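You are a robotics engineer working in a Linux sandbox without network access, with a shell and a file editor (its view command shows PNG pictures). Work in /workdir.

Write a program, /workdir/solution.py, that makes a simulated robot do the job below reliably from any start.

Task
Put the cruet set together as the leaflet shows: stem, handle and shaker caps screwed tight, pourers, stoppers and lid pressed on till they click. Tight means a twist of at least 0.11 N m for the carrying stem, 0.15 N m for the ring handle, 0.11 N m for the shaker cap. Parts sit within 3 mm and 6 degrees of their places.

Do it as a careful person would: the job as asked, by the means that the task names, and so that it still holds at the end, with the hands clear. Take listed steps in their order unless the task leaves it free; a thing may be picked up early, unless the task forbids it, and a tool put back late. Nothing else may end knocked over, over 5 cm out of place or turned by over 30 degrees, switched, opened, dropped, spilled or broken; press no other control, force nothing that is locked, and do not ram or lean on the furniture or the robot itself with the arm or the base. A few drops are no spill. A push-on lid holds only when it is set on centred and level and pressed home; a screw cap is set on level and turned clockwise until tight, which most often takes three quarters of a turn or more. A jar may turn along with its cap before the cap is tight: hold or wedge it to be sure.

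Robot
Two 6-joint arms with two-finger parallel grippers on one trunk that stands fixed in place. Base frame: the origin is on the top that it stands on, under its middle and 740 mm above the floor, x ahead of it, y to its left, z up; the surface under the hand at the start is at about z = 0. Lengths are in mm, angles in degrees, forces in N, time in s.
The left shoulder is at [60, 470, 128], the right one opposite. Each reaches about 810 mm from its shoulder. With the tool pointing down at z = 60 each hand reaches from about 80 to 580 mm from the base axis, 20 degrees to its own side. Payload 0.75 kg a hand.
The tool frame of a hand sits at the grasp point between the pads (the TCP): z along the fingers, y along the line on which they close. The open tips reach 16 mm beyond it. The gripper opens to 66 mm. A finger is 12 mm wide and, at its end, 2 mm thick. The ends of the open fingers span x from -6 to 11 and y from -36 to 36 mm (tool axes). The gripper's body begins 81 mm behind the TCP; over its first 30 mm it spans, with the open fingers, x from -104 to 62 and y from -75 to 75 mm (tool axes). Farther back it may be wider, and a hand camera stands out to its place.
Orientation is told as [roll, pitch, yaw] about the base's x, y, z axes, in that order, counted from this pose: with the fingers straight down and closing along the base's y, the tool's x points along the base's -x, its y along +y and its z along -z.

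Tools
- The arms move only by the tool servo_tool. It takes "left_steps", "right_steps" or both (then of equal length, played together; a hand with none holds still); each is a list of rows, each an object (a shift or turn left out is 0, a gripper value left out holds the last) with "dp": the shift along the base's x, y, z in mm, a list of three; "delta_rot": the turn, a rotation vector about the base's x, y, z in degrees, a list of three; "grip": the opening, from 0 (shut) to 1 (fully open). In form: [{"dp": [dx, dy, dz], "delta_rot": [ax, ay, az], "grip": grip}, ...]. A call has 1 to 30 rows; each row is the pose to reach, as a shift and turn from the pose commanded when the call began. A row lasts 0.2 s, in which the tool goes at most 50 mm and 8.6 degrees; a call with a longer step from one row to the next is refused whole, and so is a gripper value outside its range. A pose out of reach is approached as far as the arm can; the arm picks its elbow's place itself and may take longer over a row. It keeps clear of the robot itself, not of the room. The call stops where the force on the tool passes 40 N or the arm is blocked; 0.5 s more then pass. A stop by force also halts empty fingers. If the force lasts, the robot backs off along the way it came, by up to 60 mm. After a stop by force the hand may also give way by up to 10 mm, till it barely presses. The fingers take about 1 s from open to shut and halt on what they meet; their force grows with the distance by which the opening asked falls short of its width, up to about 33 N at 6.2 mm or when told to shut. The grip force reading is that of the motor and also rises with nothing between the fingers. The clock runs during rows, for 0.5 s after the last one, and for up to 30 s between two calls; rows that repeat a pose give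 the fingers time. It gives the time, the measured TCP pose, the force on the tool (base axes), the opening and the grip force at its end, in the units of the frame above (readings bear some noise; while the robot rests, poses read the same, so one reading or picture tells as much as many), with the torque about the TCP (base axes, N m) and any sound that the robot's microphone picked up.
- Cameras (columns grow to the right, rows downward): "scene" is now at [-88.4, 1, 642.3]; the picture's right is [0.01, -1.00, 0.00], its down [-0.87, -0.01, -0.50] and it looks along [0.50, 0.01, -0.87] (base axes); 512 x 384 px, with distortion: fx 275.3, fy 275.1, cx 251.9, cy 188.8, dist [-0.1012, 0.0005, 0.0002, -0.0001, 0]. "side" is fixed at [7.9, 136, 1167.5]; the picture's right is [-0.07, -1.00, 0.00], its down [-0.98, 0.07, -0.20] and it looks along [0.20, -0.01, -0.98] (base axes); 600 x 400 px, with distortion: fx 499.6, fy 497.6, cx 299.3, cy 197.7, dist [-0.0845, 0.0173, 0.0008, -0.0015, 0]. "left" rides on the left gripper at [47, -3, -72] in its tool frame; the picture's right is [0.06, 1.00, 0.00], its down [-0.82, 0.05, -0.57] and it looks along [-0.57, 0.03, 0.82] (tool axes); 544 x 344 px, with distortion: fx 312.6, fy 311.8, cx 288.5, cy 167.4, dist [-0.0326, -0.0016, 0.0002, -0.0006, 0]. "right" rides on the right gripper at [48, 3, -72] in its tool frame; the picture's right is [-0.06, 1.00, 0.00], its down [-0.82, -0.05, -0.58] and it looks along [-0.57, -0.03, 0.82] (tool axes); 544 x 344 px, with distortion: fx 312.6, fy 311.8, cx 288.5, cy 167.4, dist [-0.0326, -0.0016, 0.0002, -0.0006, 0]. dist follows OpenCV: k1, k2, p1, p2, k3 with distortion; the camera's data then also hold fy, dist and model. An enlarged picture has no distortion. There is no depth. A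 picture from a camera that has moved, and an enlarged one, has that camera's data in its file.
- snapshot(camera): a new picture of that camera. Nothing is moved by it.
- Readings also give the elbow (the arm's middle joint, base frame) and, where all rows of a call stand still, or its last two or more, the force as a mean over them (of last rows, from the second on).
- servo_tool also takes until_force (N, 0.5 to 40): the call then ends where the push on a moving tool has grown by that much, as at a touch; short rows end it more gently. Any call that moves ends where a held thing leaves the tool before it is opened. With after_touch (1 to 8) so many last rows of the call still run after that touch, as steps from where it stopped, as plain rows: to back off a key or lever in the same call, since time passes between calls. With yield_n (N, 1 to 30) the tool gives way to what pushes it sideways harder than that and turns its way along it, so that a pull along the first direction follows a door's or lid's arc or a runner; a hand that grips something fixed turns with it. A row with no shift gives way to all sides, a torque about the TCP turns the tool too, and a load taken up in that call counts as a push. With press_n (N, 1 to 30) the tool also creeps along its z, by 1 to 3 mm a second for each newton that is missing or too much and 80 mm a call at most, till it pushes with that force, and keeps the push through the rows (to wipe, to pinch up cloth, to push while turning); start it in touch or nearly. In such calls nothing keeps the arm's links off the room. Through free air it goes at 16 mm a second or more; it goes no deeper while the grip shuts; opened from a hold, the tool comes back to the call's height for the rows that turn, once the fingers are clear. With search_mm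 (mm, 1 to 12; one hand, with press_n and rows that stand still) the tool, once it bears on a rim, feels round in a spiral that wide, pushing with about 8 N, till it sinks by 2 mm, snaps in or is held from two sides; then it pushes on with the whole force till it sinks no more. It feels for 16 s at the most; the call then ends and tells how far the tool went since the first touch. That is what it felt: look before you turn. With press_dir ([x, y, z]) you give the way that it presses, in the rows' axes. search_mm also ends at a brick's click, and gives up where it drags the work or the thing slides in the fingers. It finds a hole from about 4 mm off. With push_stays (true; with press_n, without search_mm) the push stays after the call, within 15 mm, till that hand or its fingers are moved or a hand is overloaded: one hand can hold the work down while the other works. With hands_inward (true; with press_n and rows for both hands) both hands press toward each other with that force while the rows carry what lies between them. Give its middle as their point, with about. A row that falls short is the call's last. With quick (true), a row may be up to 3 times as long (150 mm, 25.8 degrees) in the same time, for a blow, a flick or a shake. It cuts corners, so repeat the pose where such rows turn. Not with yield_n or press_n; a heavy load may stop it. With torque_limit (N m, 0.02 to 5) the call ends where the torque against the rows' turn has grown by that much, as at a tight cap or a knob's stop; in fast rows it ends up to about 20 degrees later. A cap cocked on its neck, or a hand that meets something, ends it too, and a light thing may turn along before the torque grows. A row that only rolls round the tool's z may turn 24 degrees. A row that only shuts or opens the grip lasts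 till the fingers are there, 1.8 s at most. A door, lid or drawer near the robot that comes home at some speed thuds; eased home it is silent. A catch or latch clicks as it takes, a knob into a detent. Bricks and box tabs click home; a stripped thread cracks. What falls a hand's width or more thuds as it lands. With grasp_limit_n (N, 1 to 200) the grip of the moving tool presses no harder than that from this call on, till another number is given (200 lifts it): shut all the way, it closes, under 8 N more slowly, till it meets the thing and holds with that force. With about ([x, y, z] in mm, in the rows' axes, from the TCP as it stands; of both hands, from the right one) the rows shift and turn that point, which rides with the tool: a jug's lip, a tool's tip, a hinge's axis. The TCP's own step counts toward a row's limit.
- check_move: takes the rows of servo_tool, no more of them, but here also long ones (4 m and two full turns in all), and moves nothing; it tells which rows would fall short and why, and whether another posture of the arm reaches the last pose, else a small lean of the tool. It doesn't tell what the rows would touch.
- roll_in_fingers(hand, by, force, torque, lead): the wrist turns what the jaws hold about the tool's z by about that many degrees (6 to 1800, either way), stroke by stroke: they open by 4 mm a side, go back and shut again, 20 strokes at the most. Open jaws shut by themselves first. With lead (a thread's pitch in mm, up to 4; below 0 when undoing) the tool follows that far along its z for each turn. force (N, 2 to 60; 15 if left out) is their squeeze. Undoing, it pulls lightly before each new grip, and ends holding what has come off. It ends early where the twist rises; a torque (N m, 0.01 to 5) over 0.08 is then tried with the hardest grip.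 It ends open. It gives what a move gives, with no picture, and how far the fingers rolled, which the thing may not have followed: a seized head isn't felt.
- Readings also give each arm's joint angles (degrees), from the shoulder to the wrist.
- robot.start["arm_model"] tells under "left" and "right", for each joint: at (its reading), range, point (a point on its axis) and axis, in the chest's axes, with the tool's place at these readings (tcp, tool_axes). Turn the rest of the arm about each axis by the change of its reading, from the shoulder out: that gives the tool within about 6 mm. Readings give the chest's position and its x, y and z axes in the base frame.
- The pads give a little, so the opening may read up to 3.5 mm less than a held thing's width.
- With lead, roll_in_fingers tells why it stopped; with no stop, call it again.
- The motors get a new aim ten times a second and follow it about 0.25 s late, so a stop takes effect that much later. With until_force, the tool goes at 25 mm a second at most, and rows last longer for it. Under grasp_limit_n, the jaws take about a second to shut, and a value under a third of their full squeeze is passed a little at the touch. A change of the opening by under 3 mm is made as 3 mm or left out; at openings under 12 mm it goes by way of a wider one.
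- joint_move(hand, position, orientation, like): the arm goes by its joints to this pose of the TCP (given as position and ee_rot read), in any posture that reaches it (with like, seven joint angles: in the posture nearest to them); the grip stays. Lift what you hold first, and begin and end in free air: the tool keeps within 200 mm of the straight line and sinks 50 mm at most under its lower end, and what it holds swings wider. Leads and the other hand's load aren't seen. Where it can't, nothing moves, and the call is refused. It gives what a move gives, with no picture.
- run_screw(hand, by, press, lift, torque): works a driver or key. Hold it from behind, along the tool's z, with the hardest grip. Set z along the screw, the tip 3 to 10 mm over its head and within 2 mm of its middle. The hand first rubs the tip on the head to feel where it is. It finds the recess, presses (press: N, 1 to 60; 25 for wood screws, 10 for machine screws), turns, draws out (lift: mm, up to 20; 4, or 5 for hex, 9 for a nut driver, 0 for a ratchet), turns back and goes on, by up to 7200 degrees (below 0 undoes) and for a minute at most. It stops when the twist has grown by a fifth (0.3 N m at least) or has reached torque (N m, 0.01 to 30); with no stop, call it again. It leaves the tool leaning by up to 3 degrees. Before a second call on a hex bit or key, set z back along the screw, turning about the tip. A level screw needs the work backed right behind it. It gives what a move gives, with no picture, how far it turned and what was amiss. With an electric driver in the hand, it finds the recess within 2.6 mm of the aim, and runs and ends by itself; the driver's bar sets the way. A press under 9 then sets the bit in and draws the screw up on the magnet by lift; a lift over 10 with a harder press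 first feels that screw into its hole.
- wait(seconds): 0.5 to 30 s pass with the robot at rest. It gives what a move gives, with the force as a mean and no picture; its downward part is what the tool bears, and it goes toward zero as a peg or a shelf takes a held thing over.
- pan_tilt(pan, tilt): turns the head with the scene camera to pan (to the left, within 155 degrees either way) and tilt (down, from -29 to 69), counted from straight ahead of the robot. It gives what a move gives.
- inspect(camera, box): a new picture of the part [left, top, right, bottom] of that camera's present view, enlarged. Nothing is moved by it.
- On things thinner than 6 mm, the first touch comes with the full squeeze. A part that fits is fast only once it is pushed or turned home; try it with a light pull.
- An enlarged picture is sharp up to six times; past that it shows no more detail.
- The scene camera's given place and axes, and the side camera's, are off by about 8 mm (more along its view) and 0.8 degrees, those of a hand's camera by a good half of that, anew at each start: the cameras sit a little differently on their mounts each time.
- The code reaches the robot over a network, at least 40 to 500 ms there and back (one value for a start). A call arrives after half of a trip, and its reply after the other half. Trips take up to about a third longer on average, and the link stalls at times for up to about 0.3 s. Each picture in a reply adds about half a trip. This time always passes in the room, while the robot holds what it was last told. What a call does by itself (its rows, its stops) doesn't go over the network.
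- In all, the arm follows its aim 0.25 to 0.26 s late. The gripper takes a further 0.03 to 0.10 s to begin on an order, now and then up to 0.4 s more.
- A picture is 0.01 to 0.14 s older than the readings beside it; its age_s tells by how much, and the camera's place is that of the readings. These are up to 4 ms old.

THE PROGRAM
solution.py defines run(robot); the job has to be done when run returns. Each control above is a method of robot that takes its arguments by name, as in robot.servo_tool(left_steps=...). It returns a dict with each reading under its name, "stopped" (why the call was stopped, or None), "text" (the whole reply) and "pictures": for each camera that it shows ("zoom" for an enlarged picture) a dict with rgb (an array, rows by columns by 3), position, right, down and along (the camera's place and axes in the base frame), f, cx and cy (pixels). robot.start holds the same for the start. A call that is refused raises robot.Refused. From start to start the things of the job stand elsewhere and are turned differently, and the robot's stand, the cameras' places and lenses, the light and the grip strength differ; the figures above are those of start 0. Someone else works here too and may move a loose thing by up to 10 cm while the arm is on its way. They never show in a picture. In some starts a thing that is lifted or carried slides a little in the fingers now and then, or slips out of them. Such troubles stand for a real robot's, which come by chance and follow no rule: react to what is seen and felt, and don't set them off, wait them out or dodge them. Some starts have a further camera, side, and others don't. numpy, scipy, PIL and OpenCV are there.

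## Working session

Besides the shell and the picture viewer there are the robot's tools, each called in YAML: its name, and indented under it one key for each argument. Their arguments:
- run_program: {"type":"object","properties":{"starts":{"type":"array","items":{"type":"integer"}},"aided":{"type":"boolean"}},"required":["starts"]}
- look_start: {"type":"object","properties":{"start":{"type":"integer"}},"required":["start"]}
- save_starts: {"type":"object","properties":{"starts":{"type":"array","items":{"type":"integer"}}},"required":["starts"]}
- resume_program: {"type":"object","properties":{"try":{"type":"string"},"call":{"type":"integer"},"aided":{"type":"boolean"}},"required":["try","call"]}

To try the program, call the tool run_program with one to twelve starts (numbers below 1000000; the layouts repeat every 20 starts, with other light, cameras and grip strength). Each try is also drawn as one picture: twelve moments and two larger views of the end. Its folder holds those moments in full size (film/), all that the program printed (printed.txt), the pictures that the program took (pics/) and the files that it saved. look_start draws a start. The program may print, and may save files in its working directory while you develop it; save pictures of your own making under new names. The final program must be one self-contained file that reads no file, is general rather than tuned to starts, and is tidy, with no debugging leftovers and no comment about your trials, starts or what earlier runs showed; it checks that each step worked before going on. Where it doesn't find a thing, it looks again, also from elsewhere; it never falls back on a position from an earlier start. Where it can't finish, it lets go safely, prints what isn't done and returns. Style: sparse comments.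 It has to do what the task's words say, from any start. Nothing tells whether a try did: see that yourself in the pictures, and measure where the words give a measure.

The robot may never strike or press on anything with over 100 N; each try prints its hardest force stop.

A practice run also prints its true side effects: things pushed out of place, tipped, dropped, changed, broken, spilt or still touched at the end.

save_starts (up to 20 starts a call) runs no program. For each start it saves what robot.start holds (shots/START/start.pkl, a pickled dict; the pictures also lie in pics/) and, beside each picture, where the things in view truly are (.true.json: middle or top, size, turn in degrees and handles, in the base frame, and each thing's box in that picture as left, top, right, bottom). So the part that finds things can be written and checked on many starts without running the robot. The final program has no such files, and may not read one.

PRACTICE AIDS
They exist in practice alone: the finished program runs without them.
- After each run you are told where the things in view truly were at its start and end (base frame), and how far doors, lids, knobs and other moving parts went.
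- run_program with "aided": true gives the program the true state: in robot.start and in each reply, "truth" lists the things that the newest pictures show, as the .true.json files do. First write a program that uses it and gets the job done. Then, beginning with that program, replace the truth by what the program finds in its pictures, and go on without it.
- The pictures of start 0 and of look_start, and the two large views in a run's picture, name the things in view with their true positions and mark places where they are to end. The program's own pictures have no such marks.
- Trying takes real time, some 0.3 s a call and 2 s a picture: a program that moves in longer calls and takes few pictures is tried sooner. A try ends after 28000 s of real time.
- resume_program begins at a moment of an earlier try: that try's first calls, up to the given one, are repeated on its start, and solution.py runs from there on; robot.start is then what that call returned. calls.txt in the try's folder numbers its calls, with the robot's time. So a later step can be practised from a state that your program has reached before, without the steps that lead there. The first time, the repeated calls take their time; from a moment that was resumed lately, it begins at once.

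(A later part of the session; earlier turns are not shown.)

```bash
cd /workdir && cat src/job.py
```

```text
# ---------------------------------------------------------------- keeping track of the table

STEPS = [  # part, kind, tint, base; its height on the base when home, and when it first meets the mouth
    ('stem', STEM, 'steel', 'block', BLOCK_TOP, 46.0),
    ('oil cruet', OIL, 'green', 'block', POCKET_FLOOR, BLOCK_TOP),
    ('vinegar cruet', VINEGAR, 'red', 'block', POCKET_FLOOR, BLOCK_TOP),
    ('oil pourer', OIL_POURER, 'green', 'oil cruet', 93.0, 105.0),
    ('vinegar pourer', VINEGAR_POURER, 'red', 'vinegar cruet', 80.0, 92.0),
    ('oil stopper', OIL_STOPPER, 'green', 'oil pourer', 23.1, 37.3),
    ('vinegar stopper', VINEGAR_STOPPER, 'red', 'vinegar pourer', 23.1, 37.3),
    ('salt shaker', SHAKER, 'white', 'block', POCKET_FLOOR, BLOCK_TOP),
    ('pepper shaker', SHAKER, 'black', 'block', POCKET_FLOOR, BLOCK_TOP),
    ('salt cap', CAP, 'grey', 'salt shaker', 52.5, 62.0),
    ('pepper cap', CAP, 'grey', 'pepper shaker', 52.5, 62.0),
    ('pot', POT, 'blue', 'block', POCKET_FLOOR, BLOCK_TOP),
    ('lid', LID, 'wood', 'pot', 62.0, 70.0),
    ('ring', RING, 'steel', 'stem', 120.0, 130.0)]
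THREADS = {STEM: (1440, 0.11), CAP: (540, 0.11), RING: (1440, 0.15)}  # length in degrees, twist when tight
PUSH_FITS = (*POURERS, *STOPPERS, LID)
HOVER = 24
POSTURES = [  # roll, lean and distance of a hand's camera in the calibration views
    (0, 0, 290), (-70, -20, 260), (-140, 15, 270), (0, -35, 240), (70, 10, 260), (140, 25, 290)]
CLEARINGS = [(60, 0, 0), (400, 0, 0), (200, 130, 0), (200, -130, 0), (300, 400, 0), (300, -400, 0)]


class Seat:
    """Where a part belongs on its base, and how deep it goes in or on from the first touch."""

    def __init__(self, base, place, depth):
        self.base, self.place, self.depth = base, place, depth

    @property
    def pose(self):
        return self.base.pose @ self.place


class Bench:
    """The things on the table as last seen, and the cameras and arms that look at them."""

    def __init__(self, robot):
        self.robot = robot
        self.arms = [Arm(robot, hand) for hand in SIDE]
        self.head_error, self.earlier, self.setbacks = np.eye(4), None, 0
        self.block = Thing('block', BLOCK, 'wood')
        self.trays = [Thing('tray', TRAY, 'white') for _ in SIDE]
        self.cups = [Thing('cup', CUP, 'pale') for _ in SIDE]
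        self.parts = {}
        for name, kind, tint, base, height, mouth in STEPS:
            part = self.parts[name] = Thing(name, kind, tint)
            place = frame([*SEATS.get(name, (0, 0)), height])
            part.seat = Seat(self.parts.get(base, self.block), place, mouth - height)

    def things(self):
        return [t for t in (self.block, *self.trays, *self.parts.values(), *self.cups) if t.pose is not None]

    def move_block(self, T):
        self.block.pose = T
        for part in self.parts.values():
            if part.base:
                part.pose = part.base.pose @ part.place

    def far_edge(self):
        return max([apply(t.pose, sheet(*(BLOCK_HALF if t is self.block else TRAY_HALF), 0))[:, 0].max()
                    for t in self.things() if t.kind in (BLOCK, TRAY)], default=480.0)

    def room(self, *skip):
        """The table and what stands on it; a lost part may be anywhere, and the leaflet leans behind the trays."""
        skip = [*skip, *(arm.load for arm in self.arms)]
        far = max([self.far_edge()] + [t.middle[0] + 30 for t in self.things() if t.held_before])
        floor = max([part.kind.height + TRAY_FLOOR for part in self.parts.values() if part.pose is None], default=-3)
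        behind = [(far + 500 + gap, 0, 0, 500, 2000, 0, top) for gap, top in ((15, 45), (40, 90), (65, 135), (90, 320))]
        prisms = [p for t in self.things() if t not in skip for p in t.prisms()]
        return Room(FIXTURES + prisms + behind + [(0, 0, 0, 2000, 2000, 0, floor)])

    def travel(self, arm, T):
        arm.anchor()
        arm.follow(route(self.room(), arm, T))

    def park(self, *arms):
        for arm in arms:
            state = state_of(arm.pose)
            lean = np.clip(state[5], -25, 25) if arm.load else 0
            T = frame_of([250, 540 * SIDE[arm.hand], 240, 20 * SIDE[arm.hand], 0, lean])
            if np.linalg.norm(state[:3] - T[:3, 3]) > 35:
                self.travel(arm, T)

    def make_way(self, arm):
        self.park(*(other for other in self.arms if other is not arm))

    def overview(self):
        self.park(*self.arms)
        view = panorama(self.robot)
        view.camera = self.head_error @ view.camera
        return view

    def survey(self, view):
        """Checks in the head camera's view that everything is where it was, and seeks what is not."""
        finder = Finder(view)
        for thing in (self.block, *self.trays):
            fit, poses = Fit(None, 0.0, 0), stances(thing.kind)
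            if thing.pose is not None:
                fit = finder.judge(thing, thing.pose, 8, self.things())
                poses = [T for T in poses if thing is not self.block or T[:3, 0] @ thing.pose[:3, 0] > 0]
            if fit.share < 0.7:
                fit = best_of(fit, finder.locate(thing, poses, (50, -480), (520, 480)))
            log('   survey', thing.name, round(fit.share, 2))
            if fit.share > 0.3:
                thing.pose = view.on_table(fit.pose)
                finder.accept(thing)
            elif thing is self.block:
                raise Setback('the block is not to be seen')
        self.move_block(self.block.pose)
        missing, held = [], [arm.load for arm in self.arms]
        for part in sorted(self.parts.values(), key=lambda p: (list(TINTS).index(p.tint), -p.kind.height)):
            if part not in held:
                fit = Fit(None, 0.0, 0) if part.pose is None else finder.judge(part, part.pose, 3, self.things())
                SHARES.append(f'{part.name[:3]}{part.name.split()[-1][:2]}={fit.share:.2f}')  # dev
                if fit.share < (GONE if part.done else SEEN):
                    missing.append(part)
                    continue
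                if not part.base:
                    part.pose = shifted(rested(part.kind, fit.pose), (part.pose - fit.pose)[2, 3] * Z)
                finder.accept(part)
        log('   survey', *SHARES); SHARES.clear()
        area = (0, -560), (self.far_edge() + 30, 560)
        self.seek(finder, missing, *area, SURE)
        self.seek(finder, [part for part in missing if not part.held_before], *area, SEEN + 0.05)
        for cup, tray in zip(self.cups, self.trays):
            if tray.pose is not None:
                fit = finder.locate(cup, stances(CUP), tray.pose[:2, 3] - 90, tray.pose[:2, 3] + 90)
                cup.pose = rested(CUP, fit.pose) if fit.share > 0.55 else None
                log('   survey cup', round(fit.share, 2), fit.pose is not None and apply(inv(tray.pose), fit.pose[:3, 3]))
        self.earlier = self.earlier if self.earlier and self.setbacks else view
        finder.open *= changes(view, self.earlier)
        self.seek(finder, [part for part in missing if part.held_before and not part.done], (0, -560), (680, 560), 0.3)

    def seek(self, finder, missing, low, high, least):
        """Searches for parts between two corners; a match that need not be sure may also lie toppled or askew."""
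        for part in sorted(missing, key=lambda part: part.done):
            if part not in finder.known:
                fits = [finder.locate(part, stances(part.kind, part.kind in TIPPY or least < SURE), low, high)]
                if least < SURE and self.setbacks:
                    fits.append(finder.locate(part, stances(part.kind, askew=True), low, high))
                fits += [finder.judge(part, shifted(part.seat.pose @ T, k * part.seat.depth * Z), 3)
                         for T in stances(part.kind) for k in (0, 0.4, 0.8) if part.held_before]
                fit = best_of(*fits)
                log('   seek', part.name, round(fit.share, 2), fit.pose is not None and (fit.pose[:3, 3], fit.pose[:3, 2]), TRUE(part, fit.pose))
                if fit.share > least:
                    part.pose, part.base, part.done = rested(part.kind, fit.pose), None, False
                    finder.accept(part)

    def peer(self, target, radius, *posture):
        """A view of the surroundings of a point by the hand on that side, if it can take one."""
        arm = self.arms[int(target[1] < 0)]
        T = lookout(self.room(), arm, target, *posture)
        if T is None or arm.load:
            return None
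        self.make_way(arm)
        self.travel(arm, T)
        arm.open_to(66)
        return arm.view(padded(target[None], radius))

    def look_around(self, part):
        """Searches the table with the hands' cameras for a part that the head does not see."""
        grid = np.array(list(itertools.product((140, 280, 400), (-420, -260, -80, 80, 260, 420), (0.0,))))
        for target in sorted(grid, key=lambda target: np.linalg.norm(target - part.last_at)):
            view = self.peer(target, 130, 0, 20, 300)
            if view:
                finder = Finder(view)
                for thing in self.things():
                    finder.accept(thing)
                for least in (SURE, SEEN + 0.05):
                    self.seek(finder, [part], target[:2] - 130, target[:2] + 130, least)
                if part.pose is not None:
                    return
        part.not_at.clear()
        raise Setback(f'the {part.name} is not to be found')

    def spot(self, part):
        return np.r_[part.middle[:2], ground(part.middle[None], self.things())]

    def study(self, part):
        """Tells from several sides how a fallen part lies."""
        kind, screen = part.kind, screens(part, part.pose, self.things())
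        views = [self.peer(part.middle, kind.height / 2 + 30, roll, -10, 200) for roll in (0, 115, -115)]
        views = [view for view in views if view]
        poses = [part.pose] + [shifted(T, self.spot(part)) for T in stances(kind, True, True)]
        evidence, T = scrutinise(views, kind, poses, screen)
        log('STUDY', part.name, STUDIED(self, part, views), round(evidence), round(angle(T[:3, 2], Z)), TRUE(part, T))
        if evidence < 15 * len(views):
            part.not_at += [part.middle] * bool(evidence < 0)
            part.lose()
            raise Setback(f'the {part.name} is not where it was seen')
        part.pose = rested(kind, T)

    def calibrate(self):
        """Finds each arm's joint offsets, and the block's place, from views of the block in varied postures."""
        seen, guess, x = [], self.block.pose, np.zeros(15)

        def block_at(x):
            return step_pose(guess, np.r_[x[12:14], 0, 0, 0, x[14]])

        def misfit(x):
            out = [x[:12] / np.tile([1, 0.7, 0.7, 2.5, 2, 3], 2), x[12:] / [8, 8, 1.5]]
            for k, q, camera, pose, weight in seen:
                truly = fk(self.arms[k].hand, q + x[6 * k:6 * k + 6]) @ self.arms[k].mount
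                out.append(weight @ pose_gap(camera @ inv(truly) @ block_at(x), pose))
            return np.concatenate(out)

        for k, arm in enumerate(self.arms):
            arm.find_mount()
            arm.open_to(66)
            for posture in POSTURES:
                T = lookout(self.room(), arm, apply(self.block.pose, BLOCK_TOP * Z), *posture)
                if T is None:
                    continue
                self.travel(arm, T)
                view = arm.view(padded(apply(self.block.pose, BLOCK.points), 25))
                fit = refine([view], BLOCK.shapes, self.block.pose, belief(20, 3), search=35)
                fit = refine([view], BLOCK.shapes, self.block.pose, belief(20, 3), start=fit.pose)
                if fit.share > SURE and fit.count > 80:
                    spread = np.linalg.inv(fit.information + 1e-6 * np.eye(6)) + np.diag([0.25] * 3 + [0.02] * 3)
                    seen.append((k, ik(arm.hand, arm.read), view.camera, fit.pose,
                                 np.linalg.inv(np.linalg.cholesky(spread))))
                    x = optimize.least_squares(misfit, x, loss='soft_l1', f_scale=1.5).x
                    self.arms[0].offsets, self.arms[1].offsets = x[:6], x[6:12]
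                    self.block.pose = block_at(x)
            self.park(arm)
            if sum(entry[0] == k for entry in seen) < 3:
                raise Setback(f'the {arm.hand} camera has too few views of the block')
        log('CALIBRATED', len(seen), x, np.abs(misfit(x)).max(), TRUE(self.block))

    def prepare(self):
        """Finds the things, and brings the arms and the head camera into agreement about them."""
        self.robot.pan_tilt(pan=0, tilt=60)
        view = self.overview()
        self.survey(view)
        before = refine([view], BLOCK.shapes, self.block.pose, belief(12, [1, 1, 8])).pose
        self.calibrate()
        view = self.overview()
        after = refine([view], BLOCK.shapes, before, belief(12, [1, 1, 8]))
        if after.share < 0.5 or np.linalg.norm(view.project(after.pose[:3, 3]) - view.project(before[:3, 3])) > 2:
            raise Setback('the block was moved while the arms were being calibrated')
        change = self.block.pose @ inv(after.pose)
        self.head_error, view.camera = change @ self.head_error, change @ view.camera
        for thing in (*self.trays, *self.parts.values()):
            thing.pose = None
        self.survey(view)
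        salt, pepper, first, second = pairs = [part for part in self.parts.values() if part.kind in (SHAKER, CAP)]
        if all(part.pose is not None for part in pairs):
            if (first.middle - second.middle) @ (salt.middle - pepper.middle) < 0:
                first.pose, second.pose = second.pose, first.pose

    def examine(self, arm, thing, search=10.0, about=None, others=()):
        """Fits a thing that is not in the hand to a new picture, from its pose and from any others given."""
        kind, guesses = thing.kind, []
        if kind is RING and not stance(thing.pose):
            others = [thing.pose @ standing([0, 0, 0], yaw) for yaw in (-32, -16, 16, 32)]
        for T in (thing.pose, *others):
            pivot = (apply(T, kind.height / 2 * Z) if about is None else about) - T[:3, 3]
            tilt = 0.5 if abs(T[2, 2]) > 0.97 else 4
            guesses.append((T, belief([6, 6, 1.5 if thing.base else 2.5], [tilt, tilt, 8 + 2 * tilt], pivot=pivot)))
        view = arm.view(padded(apply(thing.pose, kind.points), search + 3))
        fit = best_fit(view, kind, guesses, screens(thing, thing.pose, self.things()), search)
        if thing.tint == 'white':
            fit.share /= 1 - 0.8 * view.glare(kind.shapes, fit.pose)
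        return fit

    def examine_load(self, arm, knocked=False):
        """Fits the held thing to a new picture; it may have slid between the pads, or swung when it was knocked."""
        part = arm.load
        view = arm.view(padded(apply(part.pose, part.kind.points), 8))
        tool, best = arm.pose, SEEN
        T = tool @ arm.in_hand
        pad = apply(tool, PAD) - T[:3, 3]
< truncated lines 278-528 >
...18 else (9, 4))
        log('   above', (part.pose - put @ arm.in_hand)[:3, 3])
        for height in (depth - 2.5, depth - 5, depth - 7.5, -2):
            arm.glide(here, shifted(put, height * Z), stride=3)
            here, left = shifted(put, height * Z), part.pose[2, 3] - floor
            if left > depth - 2.7 and left - height > (3.2 if part.kind.height > 60 else 4.7):
                break
        log('   peck', round(height - depth, 1), (part.pose - put @ arm.in_hand)[:3, 3], 'mouth', round(depth, 1))
        tool = arm.pose
        if left < min(6, depth - 3.5):
            arm.command([arm.aim_for(tool, force=2)] * 2)
            return None
        arm.glide(here, shifted(put, (depth + clear) * Z))
        self.examine_load(arm, knocked=True)
        return (tool @ arm.in_hand)[:3, 3]

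    def insert(self, arm):
        """Carries the held part over its seat and feels it into the mouth, allowing for the hand's drift."""
        part, seat = arm.load, arm.load.seat
        self.examine_load(arm)
        cost, put = self.best_put(self.room(), arm, part, arm.in_hand, seat.pose)
        if cost == np.inf:
            self.put_down(arm)
            raise Setback(f'the {part.name} cannot be brought to its place as it is held')
        self.approach(arm, put, (seat.depth + HOVER) * Z)
        self.examine_load(arm)
        arm.heard.clear()
        stops, drift = np.zeros((0, 3)), np.zeros(3)
        for k in range(24):
            if k % 3 == 0:
                hover = shifted(put, (seat.depth + HOVER) * Z)
                aside = vantage(self.room(), arm, seat, hover, self.things())
                if np.any(aside != hover):
                    arm.glide(hover, aside, stride=10)
                goal = self.sight(arm, seat.base, seat.place[:3, 3])
                if part.kind is CAP:
                    goal[2, 3] = seat.pose[2, 3]
                if np.any(aside != hover):
                    arm.glide(aside, hover, stride=10)
            put = seating(arm.in_hand, goal, put, 90 if part.kind is SHAKER else 1)
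            if strain(arm.hand, put) == np.inf or body_clearance(self.room(), arm.hand, put) < 2:
                raise Setback(f'the {part.name} has shifted too far in the fingers')
            nudge = likeliest(stops - goal[:3, 3], 2 + 2 * self.setbacks) - drift
            log('   aim', nudge, drift, goal[:3, 3])
            stop = self.peck(arm, shifted(put, nudge), HOVER if k % 3 == 2 else 12)
            if stop is None:
                break
            stops = np.vstack([stops, stop])
            drift += (np.clip(stop - goal[:3, 3] - nudge, -3, 3) * [1, 1, 0] - drift) / (k + 2)
        else:
            raise Setback(f'the {part.name} does not go into its place')
        log('   seated', part.name, 'pecks', k + 1, nudge[:2], part.pose[:3, 3] - goal[:3, 3], part.pose[:3, 2])
        yaw = bearing((inv(seat.pose) @ part.pose)[:, 0]) if part.kind.period else 0
        proud = np.clip(part.pose[2, 3] - goal[2, 3], 0, seat.depth - 3) if part.kind not in VESSELS else 0
        part.base, part.place = seat.base, seat.place @ standing(proud * Z, yaw)
        self.let_go(arm, part, part.kind.width + 2 * PLAY)
        part.snapped = bool(arm.heard & {'snap', 'click'})
        self.move_block(self.block.pose)
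        fit = self.examine(arm, part, search=5)
        off = fit.pose[:3, 3] - goal[:3, 3]
        log('   placed', part.name, round(fit.share, 2), off, TRUE(part, fit.pose), TRUE(seat.base))
        if fit.share > SEEN and (np.hypot(off[0], off[1]) > 5 or off[2] > max(seat.depth / 2, 8)):
            part.pose, part.base = rested(part.kind, fit.pose), None
            raise Setback(f'the {part.name} does not sit in its place')
        if fit.share < SEEN:
            raise Setback(f'the {part.name} is not where it was put')

    def swing(self, room, arm, part, hold, lean):
        """The widest range of headings, from high to low, through which a hand can turn on a part."""
        upright = standing(part.pose[:3, 3])
        best, run = [], []
        for heading in bearing(upright[:3, 3] - shoulder(arm.hand)) + np.arange(150, -151, -10):
            T = upright @ grasp(hold, heading, lean)
            free = (strain(arm.hand, shifted(T, 12 * Z)) < 6 and body_clearance(room, arm.hand, T) > 9
                    and room.clearance(apply(T, finger_points(self.gape(part)))) > 2.5)
            run = run + [heading] if free else []
            best = max(best, run, key=len)
        return (best[0], best[-1]) if best else (0, 0)

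    def gape(self, part):
        return 62 if part.kind is RING else part.kind.width + 2 * PLAY

    def plan_turning(self, part):
        """The arm, its lean, its range of headings for each hold, and the tool frame by which it comes and goes.

        The ring is held by its foot; where that leaves less than a half turn, across its hoop in between.
        """
        room, kind, best = self.room(part), part.kind, (np.inf,)
        for lean, arm in itertools.product((0, -8, 8, -15, 15, -22, 22, -29), self.arms):
            cost = (lean / 5) ** 2 + np.linalg.norm(part.middle - shoulder(arm.hand)) / 200
            if cost > best[0] or not fits_in_hand(kind, lean):
                continue
            ranges = {kind: self.swing(room, arm, part, kind, lean)}
            (high, low), least = ranges[kind], 40
            width = high - low
            if kind is RING and width < 200:
                top, bottom = ranges[HOOP] = self.swing(room, arm, part, HOOP, lean)
                width, least = min(high - bottom, top - low, top - bottom + 20) - 20, 80
            if width < least:
                continue
            leans = [lean + more for more in (0, -10, -20) if fits_in_hand(kind, lean + more)]
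            doors = [standing(part.pose[:3, 3]) @ grasp(kind, heading, other)
                     for heading in np.arange(low, high + 1, 20) for other in leans]
            entry, door = cheapest([(awkwardness(room, arm.hand, T, self.gape(part), way_out(kind, part.pose, T))
                                     + ((state_of(T)[5] - lean) / 12) ** 2, T) for T in doors])
            best = cheapest([best, (cost + 400 / width + entry / 3 + self.whim(door), arm, lean, ranges, door)])
        if best[0] == np.inf:
            raise Setback(f'neither hand has room to turn the {part.name}')
        log('SCREW', part.name, round(best[0], 1), best[1].hand, best[2], np.round(list(best[3].values())).tolist(), state_of(best[4]))
        return best[1:]

    def screw(self, part):
        """Turns a part in strokes, and in small steps toward the thread's end, till its twist has risen enough."""
        kind, (thread, tight) = part.kind, THREADS[part.kind]
        arm, lean, ranges, door = self.plan_turning(part)

        def tool(height, heading, lean):
            R = turn(heading * Z) @ turn(lean * Y) @ DOWN
            return frame(part.pose[:3, 3] + height * Z - R @ PAD, R)

        def advance(degrees):
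            part.place = part.place @ standing([0, 0, 0], -degrees * (kind is RING))
            part.place[2, 3] = part.seat.place[2, 3] + 4 * max(0, 1 - part.turned / thread)
            self.move_block(self.block.pose)

        def look():
            found = self.sight(arm, part, kind.grip_height * Z)
            advance(-bearing((inv(part.pose) @ found)[:, 0]))
            log('   look', found[:3, 3] - kind.grip_height * Z, round(bearing(found[:, 0])), TRUE(part), TRUE(self.block))

        def shift_to(goal):
            arm.open_to(self.gape(part))
            arm.anchor()
            if arm.play([tool(*state) for state in np.linspace(here, goal, 2 + int(max(abs(goal - here)) / 8))]):
                raise Setback(f'the {arm.hand} hand was stopped')
            return goal

        def stroke_from(hold):
            high, low = ranges[hold]
            start = high - (high - bearing(part.pose[:, 0]) - 90 * (hold is HOOP)) % 180 if kind is RING else high
            return low - start, hold, start

        middle, (heading, _, tilt) = np.mean(ranges[kind]), state_of(door)[3:]
        here = entry = np.array([kind.grip_height, middle + wrap(heading - middle), tilt])
        self.approach(arm, door, way_out(kind, part.pose, door))
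        arm.open_to(min(self.gape(part) + 20, 66))
        look()
        self.descend(arm, part, tool(*here), self.gape(part))
        arm.heard.clear()
        wary, limit = False, max(thread, part.turned) + 400
        while part.turned < limit and not part.done and 'crack' not in arm.heard:
            room_left, hold, start = cheapest(map(stroke_from, ranges))
            if room_left > -10:
                break
            here = shift_to(np.array([hold.grip_height, start, lean]))
            with contextlib.suppress(Setback):
                look()
            if np.linalg.norm(apply(arm.pose, PAD) - apply(tool(*here), PAD)) > 1.2:
                arm.settle(tool(*here), PAD, within=1.0)
            self.grip(arm, part, hold.width)
            while here[1] > ranges[hold][1] + 4 and part.turned < limit and not part.done:
                free = 0 if wary else thread - 70 - part.turned
                step = min(here[1] - ranges[hold][1], max(min(free, 100), 6))
                headings = np.linspace(here[1], here[1] - step, 2 + int(step / 7.5))[1:]
                stop = arm.command([arm.aim_for(tool(here[0], h, lean), force=2) for h in headings], torque_limit=0.3)
                gone = step - wrap(state_of(arm.pose)[3] - headings[-1]) if stop else step
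                here, part.turned = here - [0, gone, 0], part.turned + gone
                advance(gone)
                if not stop:
                    (part.idle if step > 20 else part.twists).append(arm.twist)
                part.done = is_tight(part.twists, part.idle, tight, stop)
                log('   stroke', round(gone), round(part.turned), 'twist', round(arm.twist, 2), apply(arm.pose, PAD) - apply(tool(*here), PAD), stop or '')
                if stop:
                    wary = True
                    break
        here = shift_to(entry)
        self.let_go(arm, part, self.gape(part))
        with contextlib.suppress(Setback):
            look()
        log('TIGHT', round(part.turned), round(100 * np.median(part.idle + [0.13])), round(100 * max(part.twists, default=0)))
        if not part.done:
            raise Setback(f'the {part.name} does not get tight')

    def press(self, part):
        """Presses a part home with the fingertips, harder and harder till it snaps in."""
        kind = part.kind
        top, opening = (23.1, 13) if kind in POURERS else (kind.height, 0)
        room, rise, best = self.room(part), (kind.height - top + 24) * Z, (np.inf,)
        for lean, arm in itertools.product((0, -5, 5, -10, 10, -15, 15, -20, 20, -25, 25), self.arms):
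            for spin in range(0, 360, 15) if (lean / 6) ** 2 < best[0] else ():
                R = turn(spin * Z) @ turn(lean * Y) @ DOWN
                T = frame(apply(part.pose, top * Z) - R @ NAIL, R)
                cost = awkwardness(room, arm.hand, T, opening, rise) + (lean / 6) ** 2 + self.whim(T)
                best = cheapest([best, (cost, arm, T)])
        if best[0] == np.inf:
            raise Setback(f'neither hand can press on the {part.name}')
        _, arm, T = best
        log('PRESS', part.name, round(best[0], 1), arm.hand, state_of(T)[3:])
        self.approach(arm, T, rise)
        arm.open_to(kind.width + 20)
        T = shifted(T, self.sight(arm, part, top * Z)[:3, 3] - apply(T, NAIL))
        arm.open_to(opening)
        above = shifted(T, rise - 19 * Z)
        arm.settle(above, NAIL, [7], within=1.0)
        arm.heard.clear()
        arm.glide(above, T)
        for force in range(5, 60, 5):
            stop = arm.command([arm.aim_for(T, force - less) for less in (3, 1.5, 0)])
            log('   press', force, pose_gap(arm.pose, T), arm.reply[arm.hand + '_contact_force'], stop or '', arm.heard or '')
            if stop or arm.heard:
                break
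        if not stop:
            arm.command([arm.aim_for(T, force * share) for share in (0.6, 0.3, 0)])
        arm.glide(T, shifted(T, rise), stride=8)
        if not arm.heard & {'snap', 'click'}:
            raise Setback(f'the {part.name} has not clicked')
        part.snapped, part.place[2, 3] = True, part.seat.place[2, 3]

    def mount(self, part):
        self.survey(self.overview())
        for lost in self.parts.values():
            if lost.pose is None:
                self.look_around(lost)
        if not part.base:
            self.insert(next((arm for arm in self.arms if arm.load), None) or self.fetch(part))
        if part.kind in THREADS:
            self.screw(part)
        if part.kind in PUSH_FITS and not part.snapped:
            self.press(part)
        part.done = True

    def withdraw(self, keep):
        """Takes the hands up and out of the way; what they hold is put back unless it is to be kept."""
        for arm in self.arms:
            if arm.load:
                arm.shut()
            elif arm.width < 56 and arm.reply[arm.hand + '_grip_force'] > 5:
                arm.open_to(arm.width + 2 * PLAY + 1)
            arm.anchor()
            here = arm.pose
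            ways = [rise * Z for rise in (70, 45, 20) if strain(arm.hand, shifted(here, rise * Z)) < np.inf]
            if ways and self.room().clearance(apply(here, finger_points(arm.width)) - 20 * Z) < 25:
                arm.glide(here, shifted(here, ways[0]), stride=10)
            if arm.load and not keep:
                self.put_down(arm)
        self.park(*self.arms)

    def persist(self, step, *arguments):
        """Tries a step several times; tells whether it worked."""
        self.failed.clear()
        for self.setbacks in range(12):
            try:
                if self.setbacks:
                    self.withdraw(keep=self.setbacks % 3 > 0)
                step(*arguments)
                return True
            except (Setback, self.robot.Refused) as setback:
                print(f'Setback: {setback}')
                self.failed.append(self.latest)
                log('SETBACK', setback)
        return False

    def assemble(self):
        """Mounts the parts in their order, till a last look finds them all in place."""
        for _ in range(2 * len(self.parts)):
            if all(part.done for part in self.parts.values()):
                self.persist(lambda: self.survey(self.overview()))
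            part = next((part for part in self.parts.values() if not part.done), None)
            if part: checkpoint(self, part.name.replace(' ', '_'))  # dev
            if part is None or not self.persist(self.mount, part):
                return


def run(robot):
    job = Job(robot)
    if job.persist(job.prepare):
        job.assemble()
    job.persist(job.withdraw, False)
    undone = [name for name, part in job.parts.items() if not part.done]
    print('Not done: ' + ', '.join(undone) if undone else 'The cruet set is put together.')
```

```bash
cd /workdir && sed -n 276,530p src/job.py
```

```text
        T = tool @ arm.in_hand
        pad = apply(tool, PAD) - T[:3, 3]
        slid, both = (belief([3, 0.4, 3], [swing / 5, swing, 1.5], tool[:3, :3], pad) for swing in (0.4, 4))
        swung = both + belief([0.3, 0.3, 99], 99, pivot=pad)
        for prior, search, handicap in ((swung if knocked else slid, 0, 0), (slid, 7, 0.03), (both, 7, 0.05)):
            fit = best_fit(view, part.kind, [(T, prior)], (), search)
            if fit.share - handicap > best:
                best, arm.in_hand, part.pose = fit.share - handicap, inv(tool) @ fit.pose, fit.pose

    def sight(self, arm, thing, point, search=7.0):
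        """Where a point of the set truly is, as a frame; the whole set is then taken to be shifted alike."""
        fit = self.examine(arm, thing, search, about=apply(thing.pose, point))
        found = standing(apply(fit.pose, point), bearing(fit.pose[:, 0]))
        if fit.share < SEEN or (thing is self.block and abs(found[2, 3] - point[2]) > 5):
            raise Setback(f'the {thing.name} is not where it was seen')
        T = shifted(self.block.pose, (found[:3, 3] - apply(thing.pose, point)) * [1, 1, 0])
        self.move_block(spun(T, bearing((inv(T) @ found)[:, 0]), found[:3, 3]) if thing is self.block else T)
        return found


# ---------------------------------------------------------------- the job

def likeliest(stops, spread):
    """How far from where it is seen a mouth most likely is, given where and how low its rim has been met."""
    offsets = np.mgrid[-5:5.1:0.25, -5:5.1:0.25, :1].reshape(3, -1).T
    apart = np.linalg.norm((offsets[:, None] - stops)[..., :2], axis=2)
    heights = stops[:, 2] - 0.4 * np.minimum(apart, 3)
    heights -= heights.sum(1, keepdims=True) / max(len(stops), 1)
    odds = (1 - 0.9 * np.exp(-apart ** 2 / 1.6)) / (1 + 2 * heights ** 2)
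    return offsets[np.argmax(odds.prod(1) / (1 + (offsets ** 2).sum(1) / spread) ** 2.5)]


def is_tight(twists, idle, needed, stopped):
    """Whether the twist has risen well past what is needed; where the pads slip, a smaller margin has to do."""
    if len(twists) < 2:
        return False
    rise = np.array(twists) - np.median(idle + [0.13, 0.13])
    steady = (rise[1:] + rise[:-1]) / 2
    wanted = 0 if stopped else 0.26 - 0.008 * np.sum(steady > 0.06)
    return steady.max() > max(wanted, needed + 0.04) or rise[-1] > 0.35


class Job(Bench):

    def __init__(self, robot):
        super().__init__(robot)
        self.chance, self.failed = np.random.default_rng(1), []
        self.origin, self.latest = None, np.eye(4)

    def whim(self, T):
        """A cost at random, and for tool frames like those that have failed, so that another way is tried."""
        alike = sum(np.all(np.abs(T - U) < [0.4, 0.4, 0.4, 25]) for U in self.failed)
        return self.chance.uniform(0, 3 * self.setbacks) + 5 * alike

    def approach(self, arm, T, way):
        """Brings a hand to the start of its way to a tool frame."""
        self.latest = T
        self.make_way(arm)
        self.travel(arm, shifted(T, way))

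    def best_take(self, room, arm, kind, pose, lean, roll):
        options = []
        for spin, cost in grip_spins(kind, pose):
            grip = grasp(kind, spin, lean, roll)
            T, opening = pose @ grip, pinch(kind, inv(grip))[1] + 2 * PLAY
            options.append((cost + awkwardness(room, arm.hand, T, opening, way_out(kind, pose, T)) + self.whim(T), T))
        return cheapest(options)

    def best_put(self, room, arm, part, in_hand, goal):
        """The best tool frame for bringing a held part to a goal; the ring is to lie along the block."""
        kind, options, opening = part.kind, [], pinch(part.kind, in_hand)[1] + 2 * PLAY
        seated = np.allclose(goal, part.seat.pose)
        on_stem, rise = kind is RING and seated, part.seat.depth + HOVER if seated else 30
        level = -bearing(in_hand[1]) * (abs(in_hand[1, 2]) < 0.7)
        for spin in (level, level + 180) if stance(goal) else range(0, 360, 15 if on_stem else kind.period or 15):
            pose = goal @ standing([0, 0, 0], spin - 4 * on_stem)
            T = pose @ inv(in_hand)
            cost = awkwardness(room, arm.hand, T, opening, way_out(kind, pose, T), rise * Z)
            options.append((cost + self.whim(T) + 20 * (on_stem and spin % 180 > 0), T))
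        return cheapest(options)

    def plan_carrying(self, room, part, start, goal, most=np.inf):
        """The cost, arm and tool frame of the best way to take a part from one pose to another."""
        best = (most, None, None)
        for (cost, lean, roll), arm in itertools.product(grip_leans(part.kind, start, goal), self.arms):
            if cost < best[0] and max(np.linalg.norm(T[:3, 3] - shoulder(arm.hand)) for T in (start, goal)) < 780:
                first, take = self.best_take(room, arm, part.kind, start, lean, roll)
                if cost + first < best[0]:
                    second = self.best_put(room, arm, part, inv(take) @ start, goal)[0]
                    best = cheapest([best, (cost + first + second, arm, take)])
        return best

    def stopovers(self, room, part, start):
        """Poses in which a part could be set down in free space, as it is or more upright."""
        spots = np.array([(x, y, 0.0) for x in range(100, 480, 20) for y in range(-400, 401, 20)])
        spots = spots[np.hypot(spots[:, 0] - 60, np.abs(spots[:, 1]) - 470) > 240]
        spots[:, 2] = ground(spots, self.things())
        pegs = [(*apply(t.pose, peg)[:2], 0, 0, 0, 5, 20) for t in self.trays if t.pose is not None for peg in PEGS]
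        around = Room([p for p in room.prisms if p[6] > TRAY_FLOOR] + pegs)
        spots = spots[around.gaps(spots * [1, 1, 0]) > 29]
        poses = [T for T in stances(part.kind, True) if stance(T) == 1 and stance(start)]
        poses = poses[::1 + len(poses) // 10] + stances(part.kind)[::2] * (stance(start) < 2)
        for target in (start[:3, 3], *CLEARINGS):
            for spot in sorted(spots, key=lambda spot: np.linalg.norm(spot - target))[:1]:
                yield from (shifted(T, spot) for T in poses if around.clearance(apply(T, part.kind.points) + spot) > 6)

    def choose(self, part, toll):
        """The arm and tool frame that take a part, and where it is first set down if that saves more than the toll."""
        room, seat = self.room(part), part.seat.pose
        best = (*self.plan_carrying(room, part, part.pose, seat), None)
        direct = best[0]  # dev
        for stop in self.stopovers(room, part, part.pose) if best[0] > toll + 4 else ():
            second, arm, _ = self.plan_carrying(room, part, stop, seat, min(best[0] - toll, 35))
            if arm or stance(part.pose):
                second = second if arm else 60 if stance(stop) < stance(part.pose) else 90
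                first, arm, take = self.plan_carrying(room, part, part.pose, stop, best[0] - toll - second)
                best = (first + second + toll, arm, take, stop) if arm else best
        if best[1]: log('CHOOSE', part.name, best[1].hand, round(best[0], 1), round(direct, 1), round(angle(-best[2][:3, 2], part.pose[:3, 2])), state_of(best[2]), 'ends' * int(abs(best[2][:3, 1] @ part.pose[:3, 2]) > .7), best[3] is not None and (best[3][:3, 3], best[3][:3, 2]))  # dev
        return best[1:]

    def descend(self, arm, part, take, opening):
        """Brings the open fingers from above a part to either side of it."""
        out = way_out(part.kind, part.pose, take)
        arm.open_to(opening)
        miss = arm.settle(take, PAD, (np.linalg.norm(out) - 12, 5), unit(out), within=1.3)
        if np.linalg.norm(miss) > 4:
            raise Setback(f'the fingers do not get down to the {part.name}')

    def grip(self, arm, part, width):
        arm.shut()
        if abs(arm.width - width + 1.5) > 3.5:
            raise Setback(f'the {part.name} is not between the fingers')

    def let_go(self, arm, part, opening):
        """Opens the fingers and draws them clear."""
        here, arm.load = arm.pose, None
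        arm.open_to(opening)
        arm.glide(here, shifted(here, way_out(part.kind, part.pose, here)), stride=10)

    def inspect(self, arm, part):
        """Finds a loose part anew from close by; tells whether it was about where it was taken to be."""
        kind, before = part.kind, part.pose
        arm.open_to(min(kind.width + 30, 66))
        others = [shifted(T, self.spot(part)) for T in stances(kind, True, self.setbacks > 0) if kind in TIPPY]
        fit = self.examine(arm, part, others=others)
        if fit.share < SEEN:
            part.not_at += [part.middle] * (fit.share < GONE or self.setbacks > 1)
            part.lose()
            raise Setback(f'the {part.name} is not where it was seen')
        T = fit.pose
        if part.held_before and kind not in TIPPY:
            views, screen = [arm.view(padded(apply(T, kind.points), 8))], screens(part, T, self.things())
            ends = [weigh(views, kind, U, screen)[0] for U in (T, flipped(kind, T))]
            log('   ends', ends)
            T = flipped(kind, T) if ends[1] > ends[0] + 4 else T
        part.pose = rested(kind, T)
        if part.pose[2, 2] > 0.97 and not kind.period:
            part.pose = standing(part.pose[:3, 3], bearing(before[:, 0]))
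        log('   found', pose_gap(part.pose, before), TRUE(part))
        return np.abs(pose_gap(part.pose, before) / [12, 12, 12, 15, 15, 15]).max() < 1

    def pick_up(self, arm, part, take):
        height, width = pinch(part.kind, inv(take) @ part.pose)
        part.misses += 1
        self.descend(arm, part, take, width + 2 * PLAY)
        self.grip(arm, part, width)
        in_hand = inv(arm.pose) @ part.pose
        in_hand[1, 3] -= apply(in_hand, height * Z)[1]
        self.origin, part.turned, part.twists, part.snapped, part.held_before = part.pose, 0.0, [], False, True
        arm.load, arm.in_hand, part.misses = part, in_hand, 0
        part.not_at.clear()
        self.examine_load(arm)
        arm.glide(take, shifted(take, 30 * Z), stride=5)

    def put_down(self, arm, goal=None):
        """Sets the held part down at a goal, or else at the handiest free spot."""
        part, room = arm.load, self.room()
        self.examine_load(arm)
        cost, put = (np.inf, None) if goal is None else self.best_put(room, arm, part, arm.in_hand, goal)
        if cost == np.inf:
            cost, put, goal = cheapest([(*self.best_put(room, arm, part, arm.in_hand, T), T)
                                        for T in self.stopovers(room, part, self.origin)] + [(np.inf, None, None)])
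        if cost == np.inf:
            put, goal = self.origin @ inv(arm.in_hand), self.origin
        self.approach(arm, put, 30 * Z)
        self.examine_load(arm)
        put = seating(arm.in_hand, goal, put)
        if arm.settle(shifted(put, 4 * Z), arm.in_hand[:3, 3], [12], within=1.5)[2] > 3:
            raise Setback(f'the {part.name} does not get down to the table')
        arm.glide(shifted(put, 4 * Z), shifted(put, -1.5 * Z), stride=2)
        self.let_go(arm, part, pinch(part.kind, arm.in_hand)[1] + 2 * PLAY)
        part.pose = rested(part.kind, put @ arm.in_hand)

    def shove(self, part):
        """Pushes a part toward free space with the shut fingertips."""
        room, all_around, best = self.room(part), self.room(), (np.inf,)
        points = apply(part.pose, part.kind.points)
        sides = Room([p for p in room.prisms if p[6] > TRAY_FLOOR])
        for heading, rise in itertools.product(range(0, 360, 20), (-2, 6)):
            way = turn(heading * Z) @ X
            gaps = [sides.clearance(points + k * way) for k in range(0, 41, 5)]
            if min(gaps) < min(gaps[0], 2) - 2:
                continue
            behind = (part.middle - points)[np.abs((part.middle - points) @ np.cross(Z, way)) < 12] @ way
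            tip = part.middle + rise * Z - (behind.max(initial=0) + 15) * way
            cost = rise / 4 - gaps[-1] / 3 + np.linalg.norm(part.middle + 40 * way - 280 * X) / 20
            for arm, spin, lean in itertools.product(self.arms, range(0, 360, 45), (0, -20, 20)):
                R = turn(spin * Z) @ turn(lean * Y) @ DOWN
                T = frame(tip - R @ NAIL, R)
                effort = awkwardness(all_around, arm.hand, T, 0, 60 * Z) + self.whim(T)
                if cost + effort < best[0]:
                    effort += max(awkwardness(room, arm.hand, shifted(T, k * way), 0, 60 * Z) for k in (15, 30, 45))
                    best = cheapest([best, (cost + effort, arm, T, way)])
        if best[0] < np.inf:
            _, arm, T, way = best
            log('SHOVE', part.name, round(best[0], 1), arm.hand, state_of(T), way)
            self.approach(arm, T, 60 * Z)
            arm.open_to(0)
            if arm.settle(T, NAIL, [15], within=2)[2] < 5:
                part.misses, part.held_before = 0, True
                part.lose()
                arm.play([shifted(T, k * way) for k in range(5, 46, 5)], until_force=22)

    def fetch(self, part):
        """Picks a part up so that it can be brought to its seat; returns the arm that holds it."""
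        if part.held_before or (stance(part.pose) and part.kind not in TIPPY):
            self.study(part)
        toll = 9
        for _ in range(7):
            (arm, take, stopover), planned = self.choose(part, toll), part.pose
            if (not arm or part.misses > 2) and (part.held_before or stance(planned)):
                self.shove(part)
            if not arm or part.pose is None:
                break
            self.approach(arm, take, way_out(part.kind, planned, take))
            near, take = self.inspect(arm, part), part.pose @ inv(planned) @ take
            opening = pinch(part.kind, inv(take) @ part.pose)[1] + 2 * PLAY
            if near and self.room(part).clearance(apply(take, finger_points(opening))) > -2:
                self.pick_up(arm, part, take)
                if stopover is None:
                    return arm
                self.put_down(arm, stopover)
                toll += 8
        raise Setback(f'no hold is found on the {part.name}')

    def peck(self, arm, put, clear):
        """Lowers the held part from over the mouth to its seat; if it meets the rim, lifts it and tells where.

        A tall part is pressed only lightly, or it would swing between the pads.
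        """
        part, depth = arm.load, arm.load.seat.depth
        floor, here = (put @ arm.in_hand)[2, 3], shifted(put, (depth + 4) * Z)
        arm.settle(here, arm.in_hand[:3, 3], (4,) if part.pose[2, 3] < floor + depth + 18 else (9, 4))
        log('   above', (part.pose - put @ arm.in_hand)[:3, 3])
        for height in (depth - 2.5, depth - 5, depth - 7.5, -2):
```

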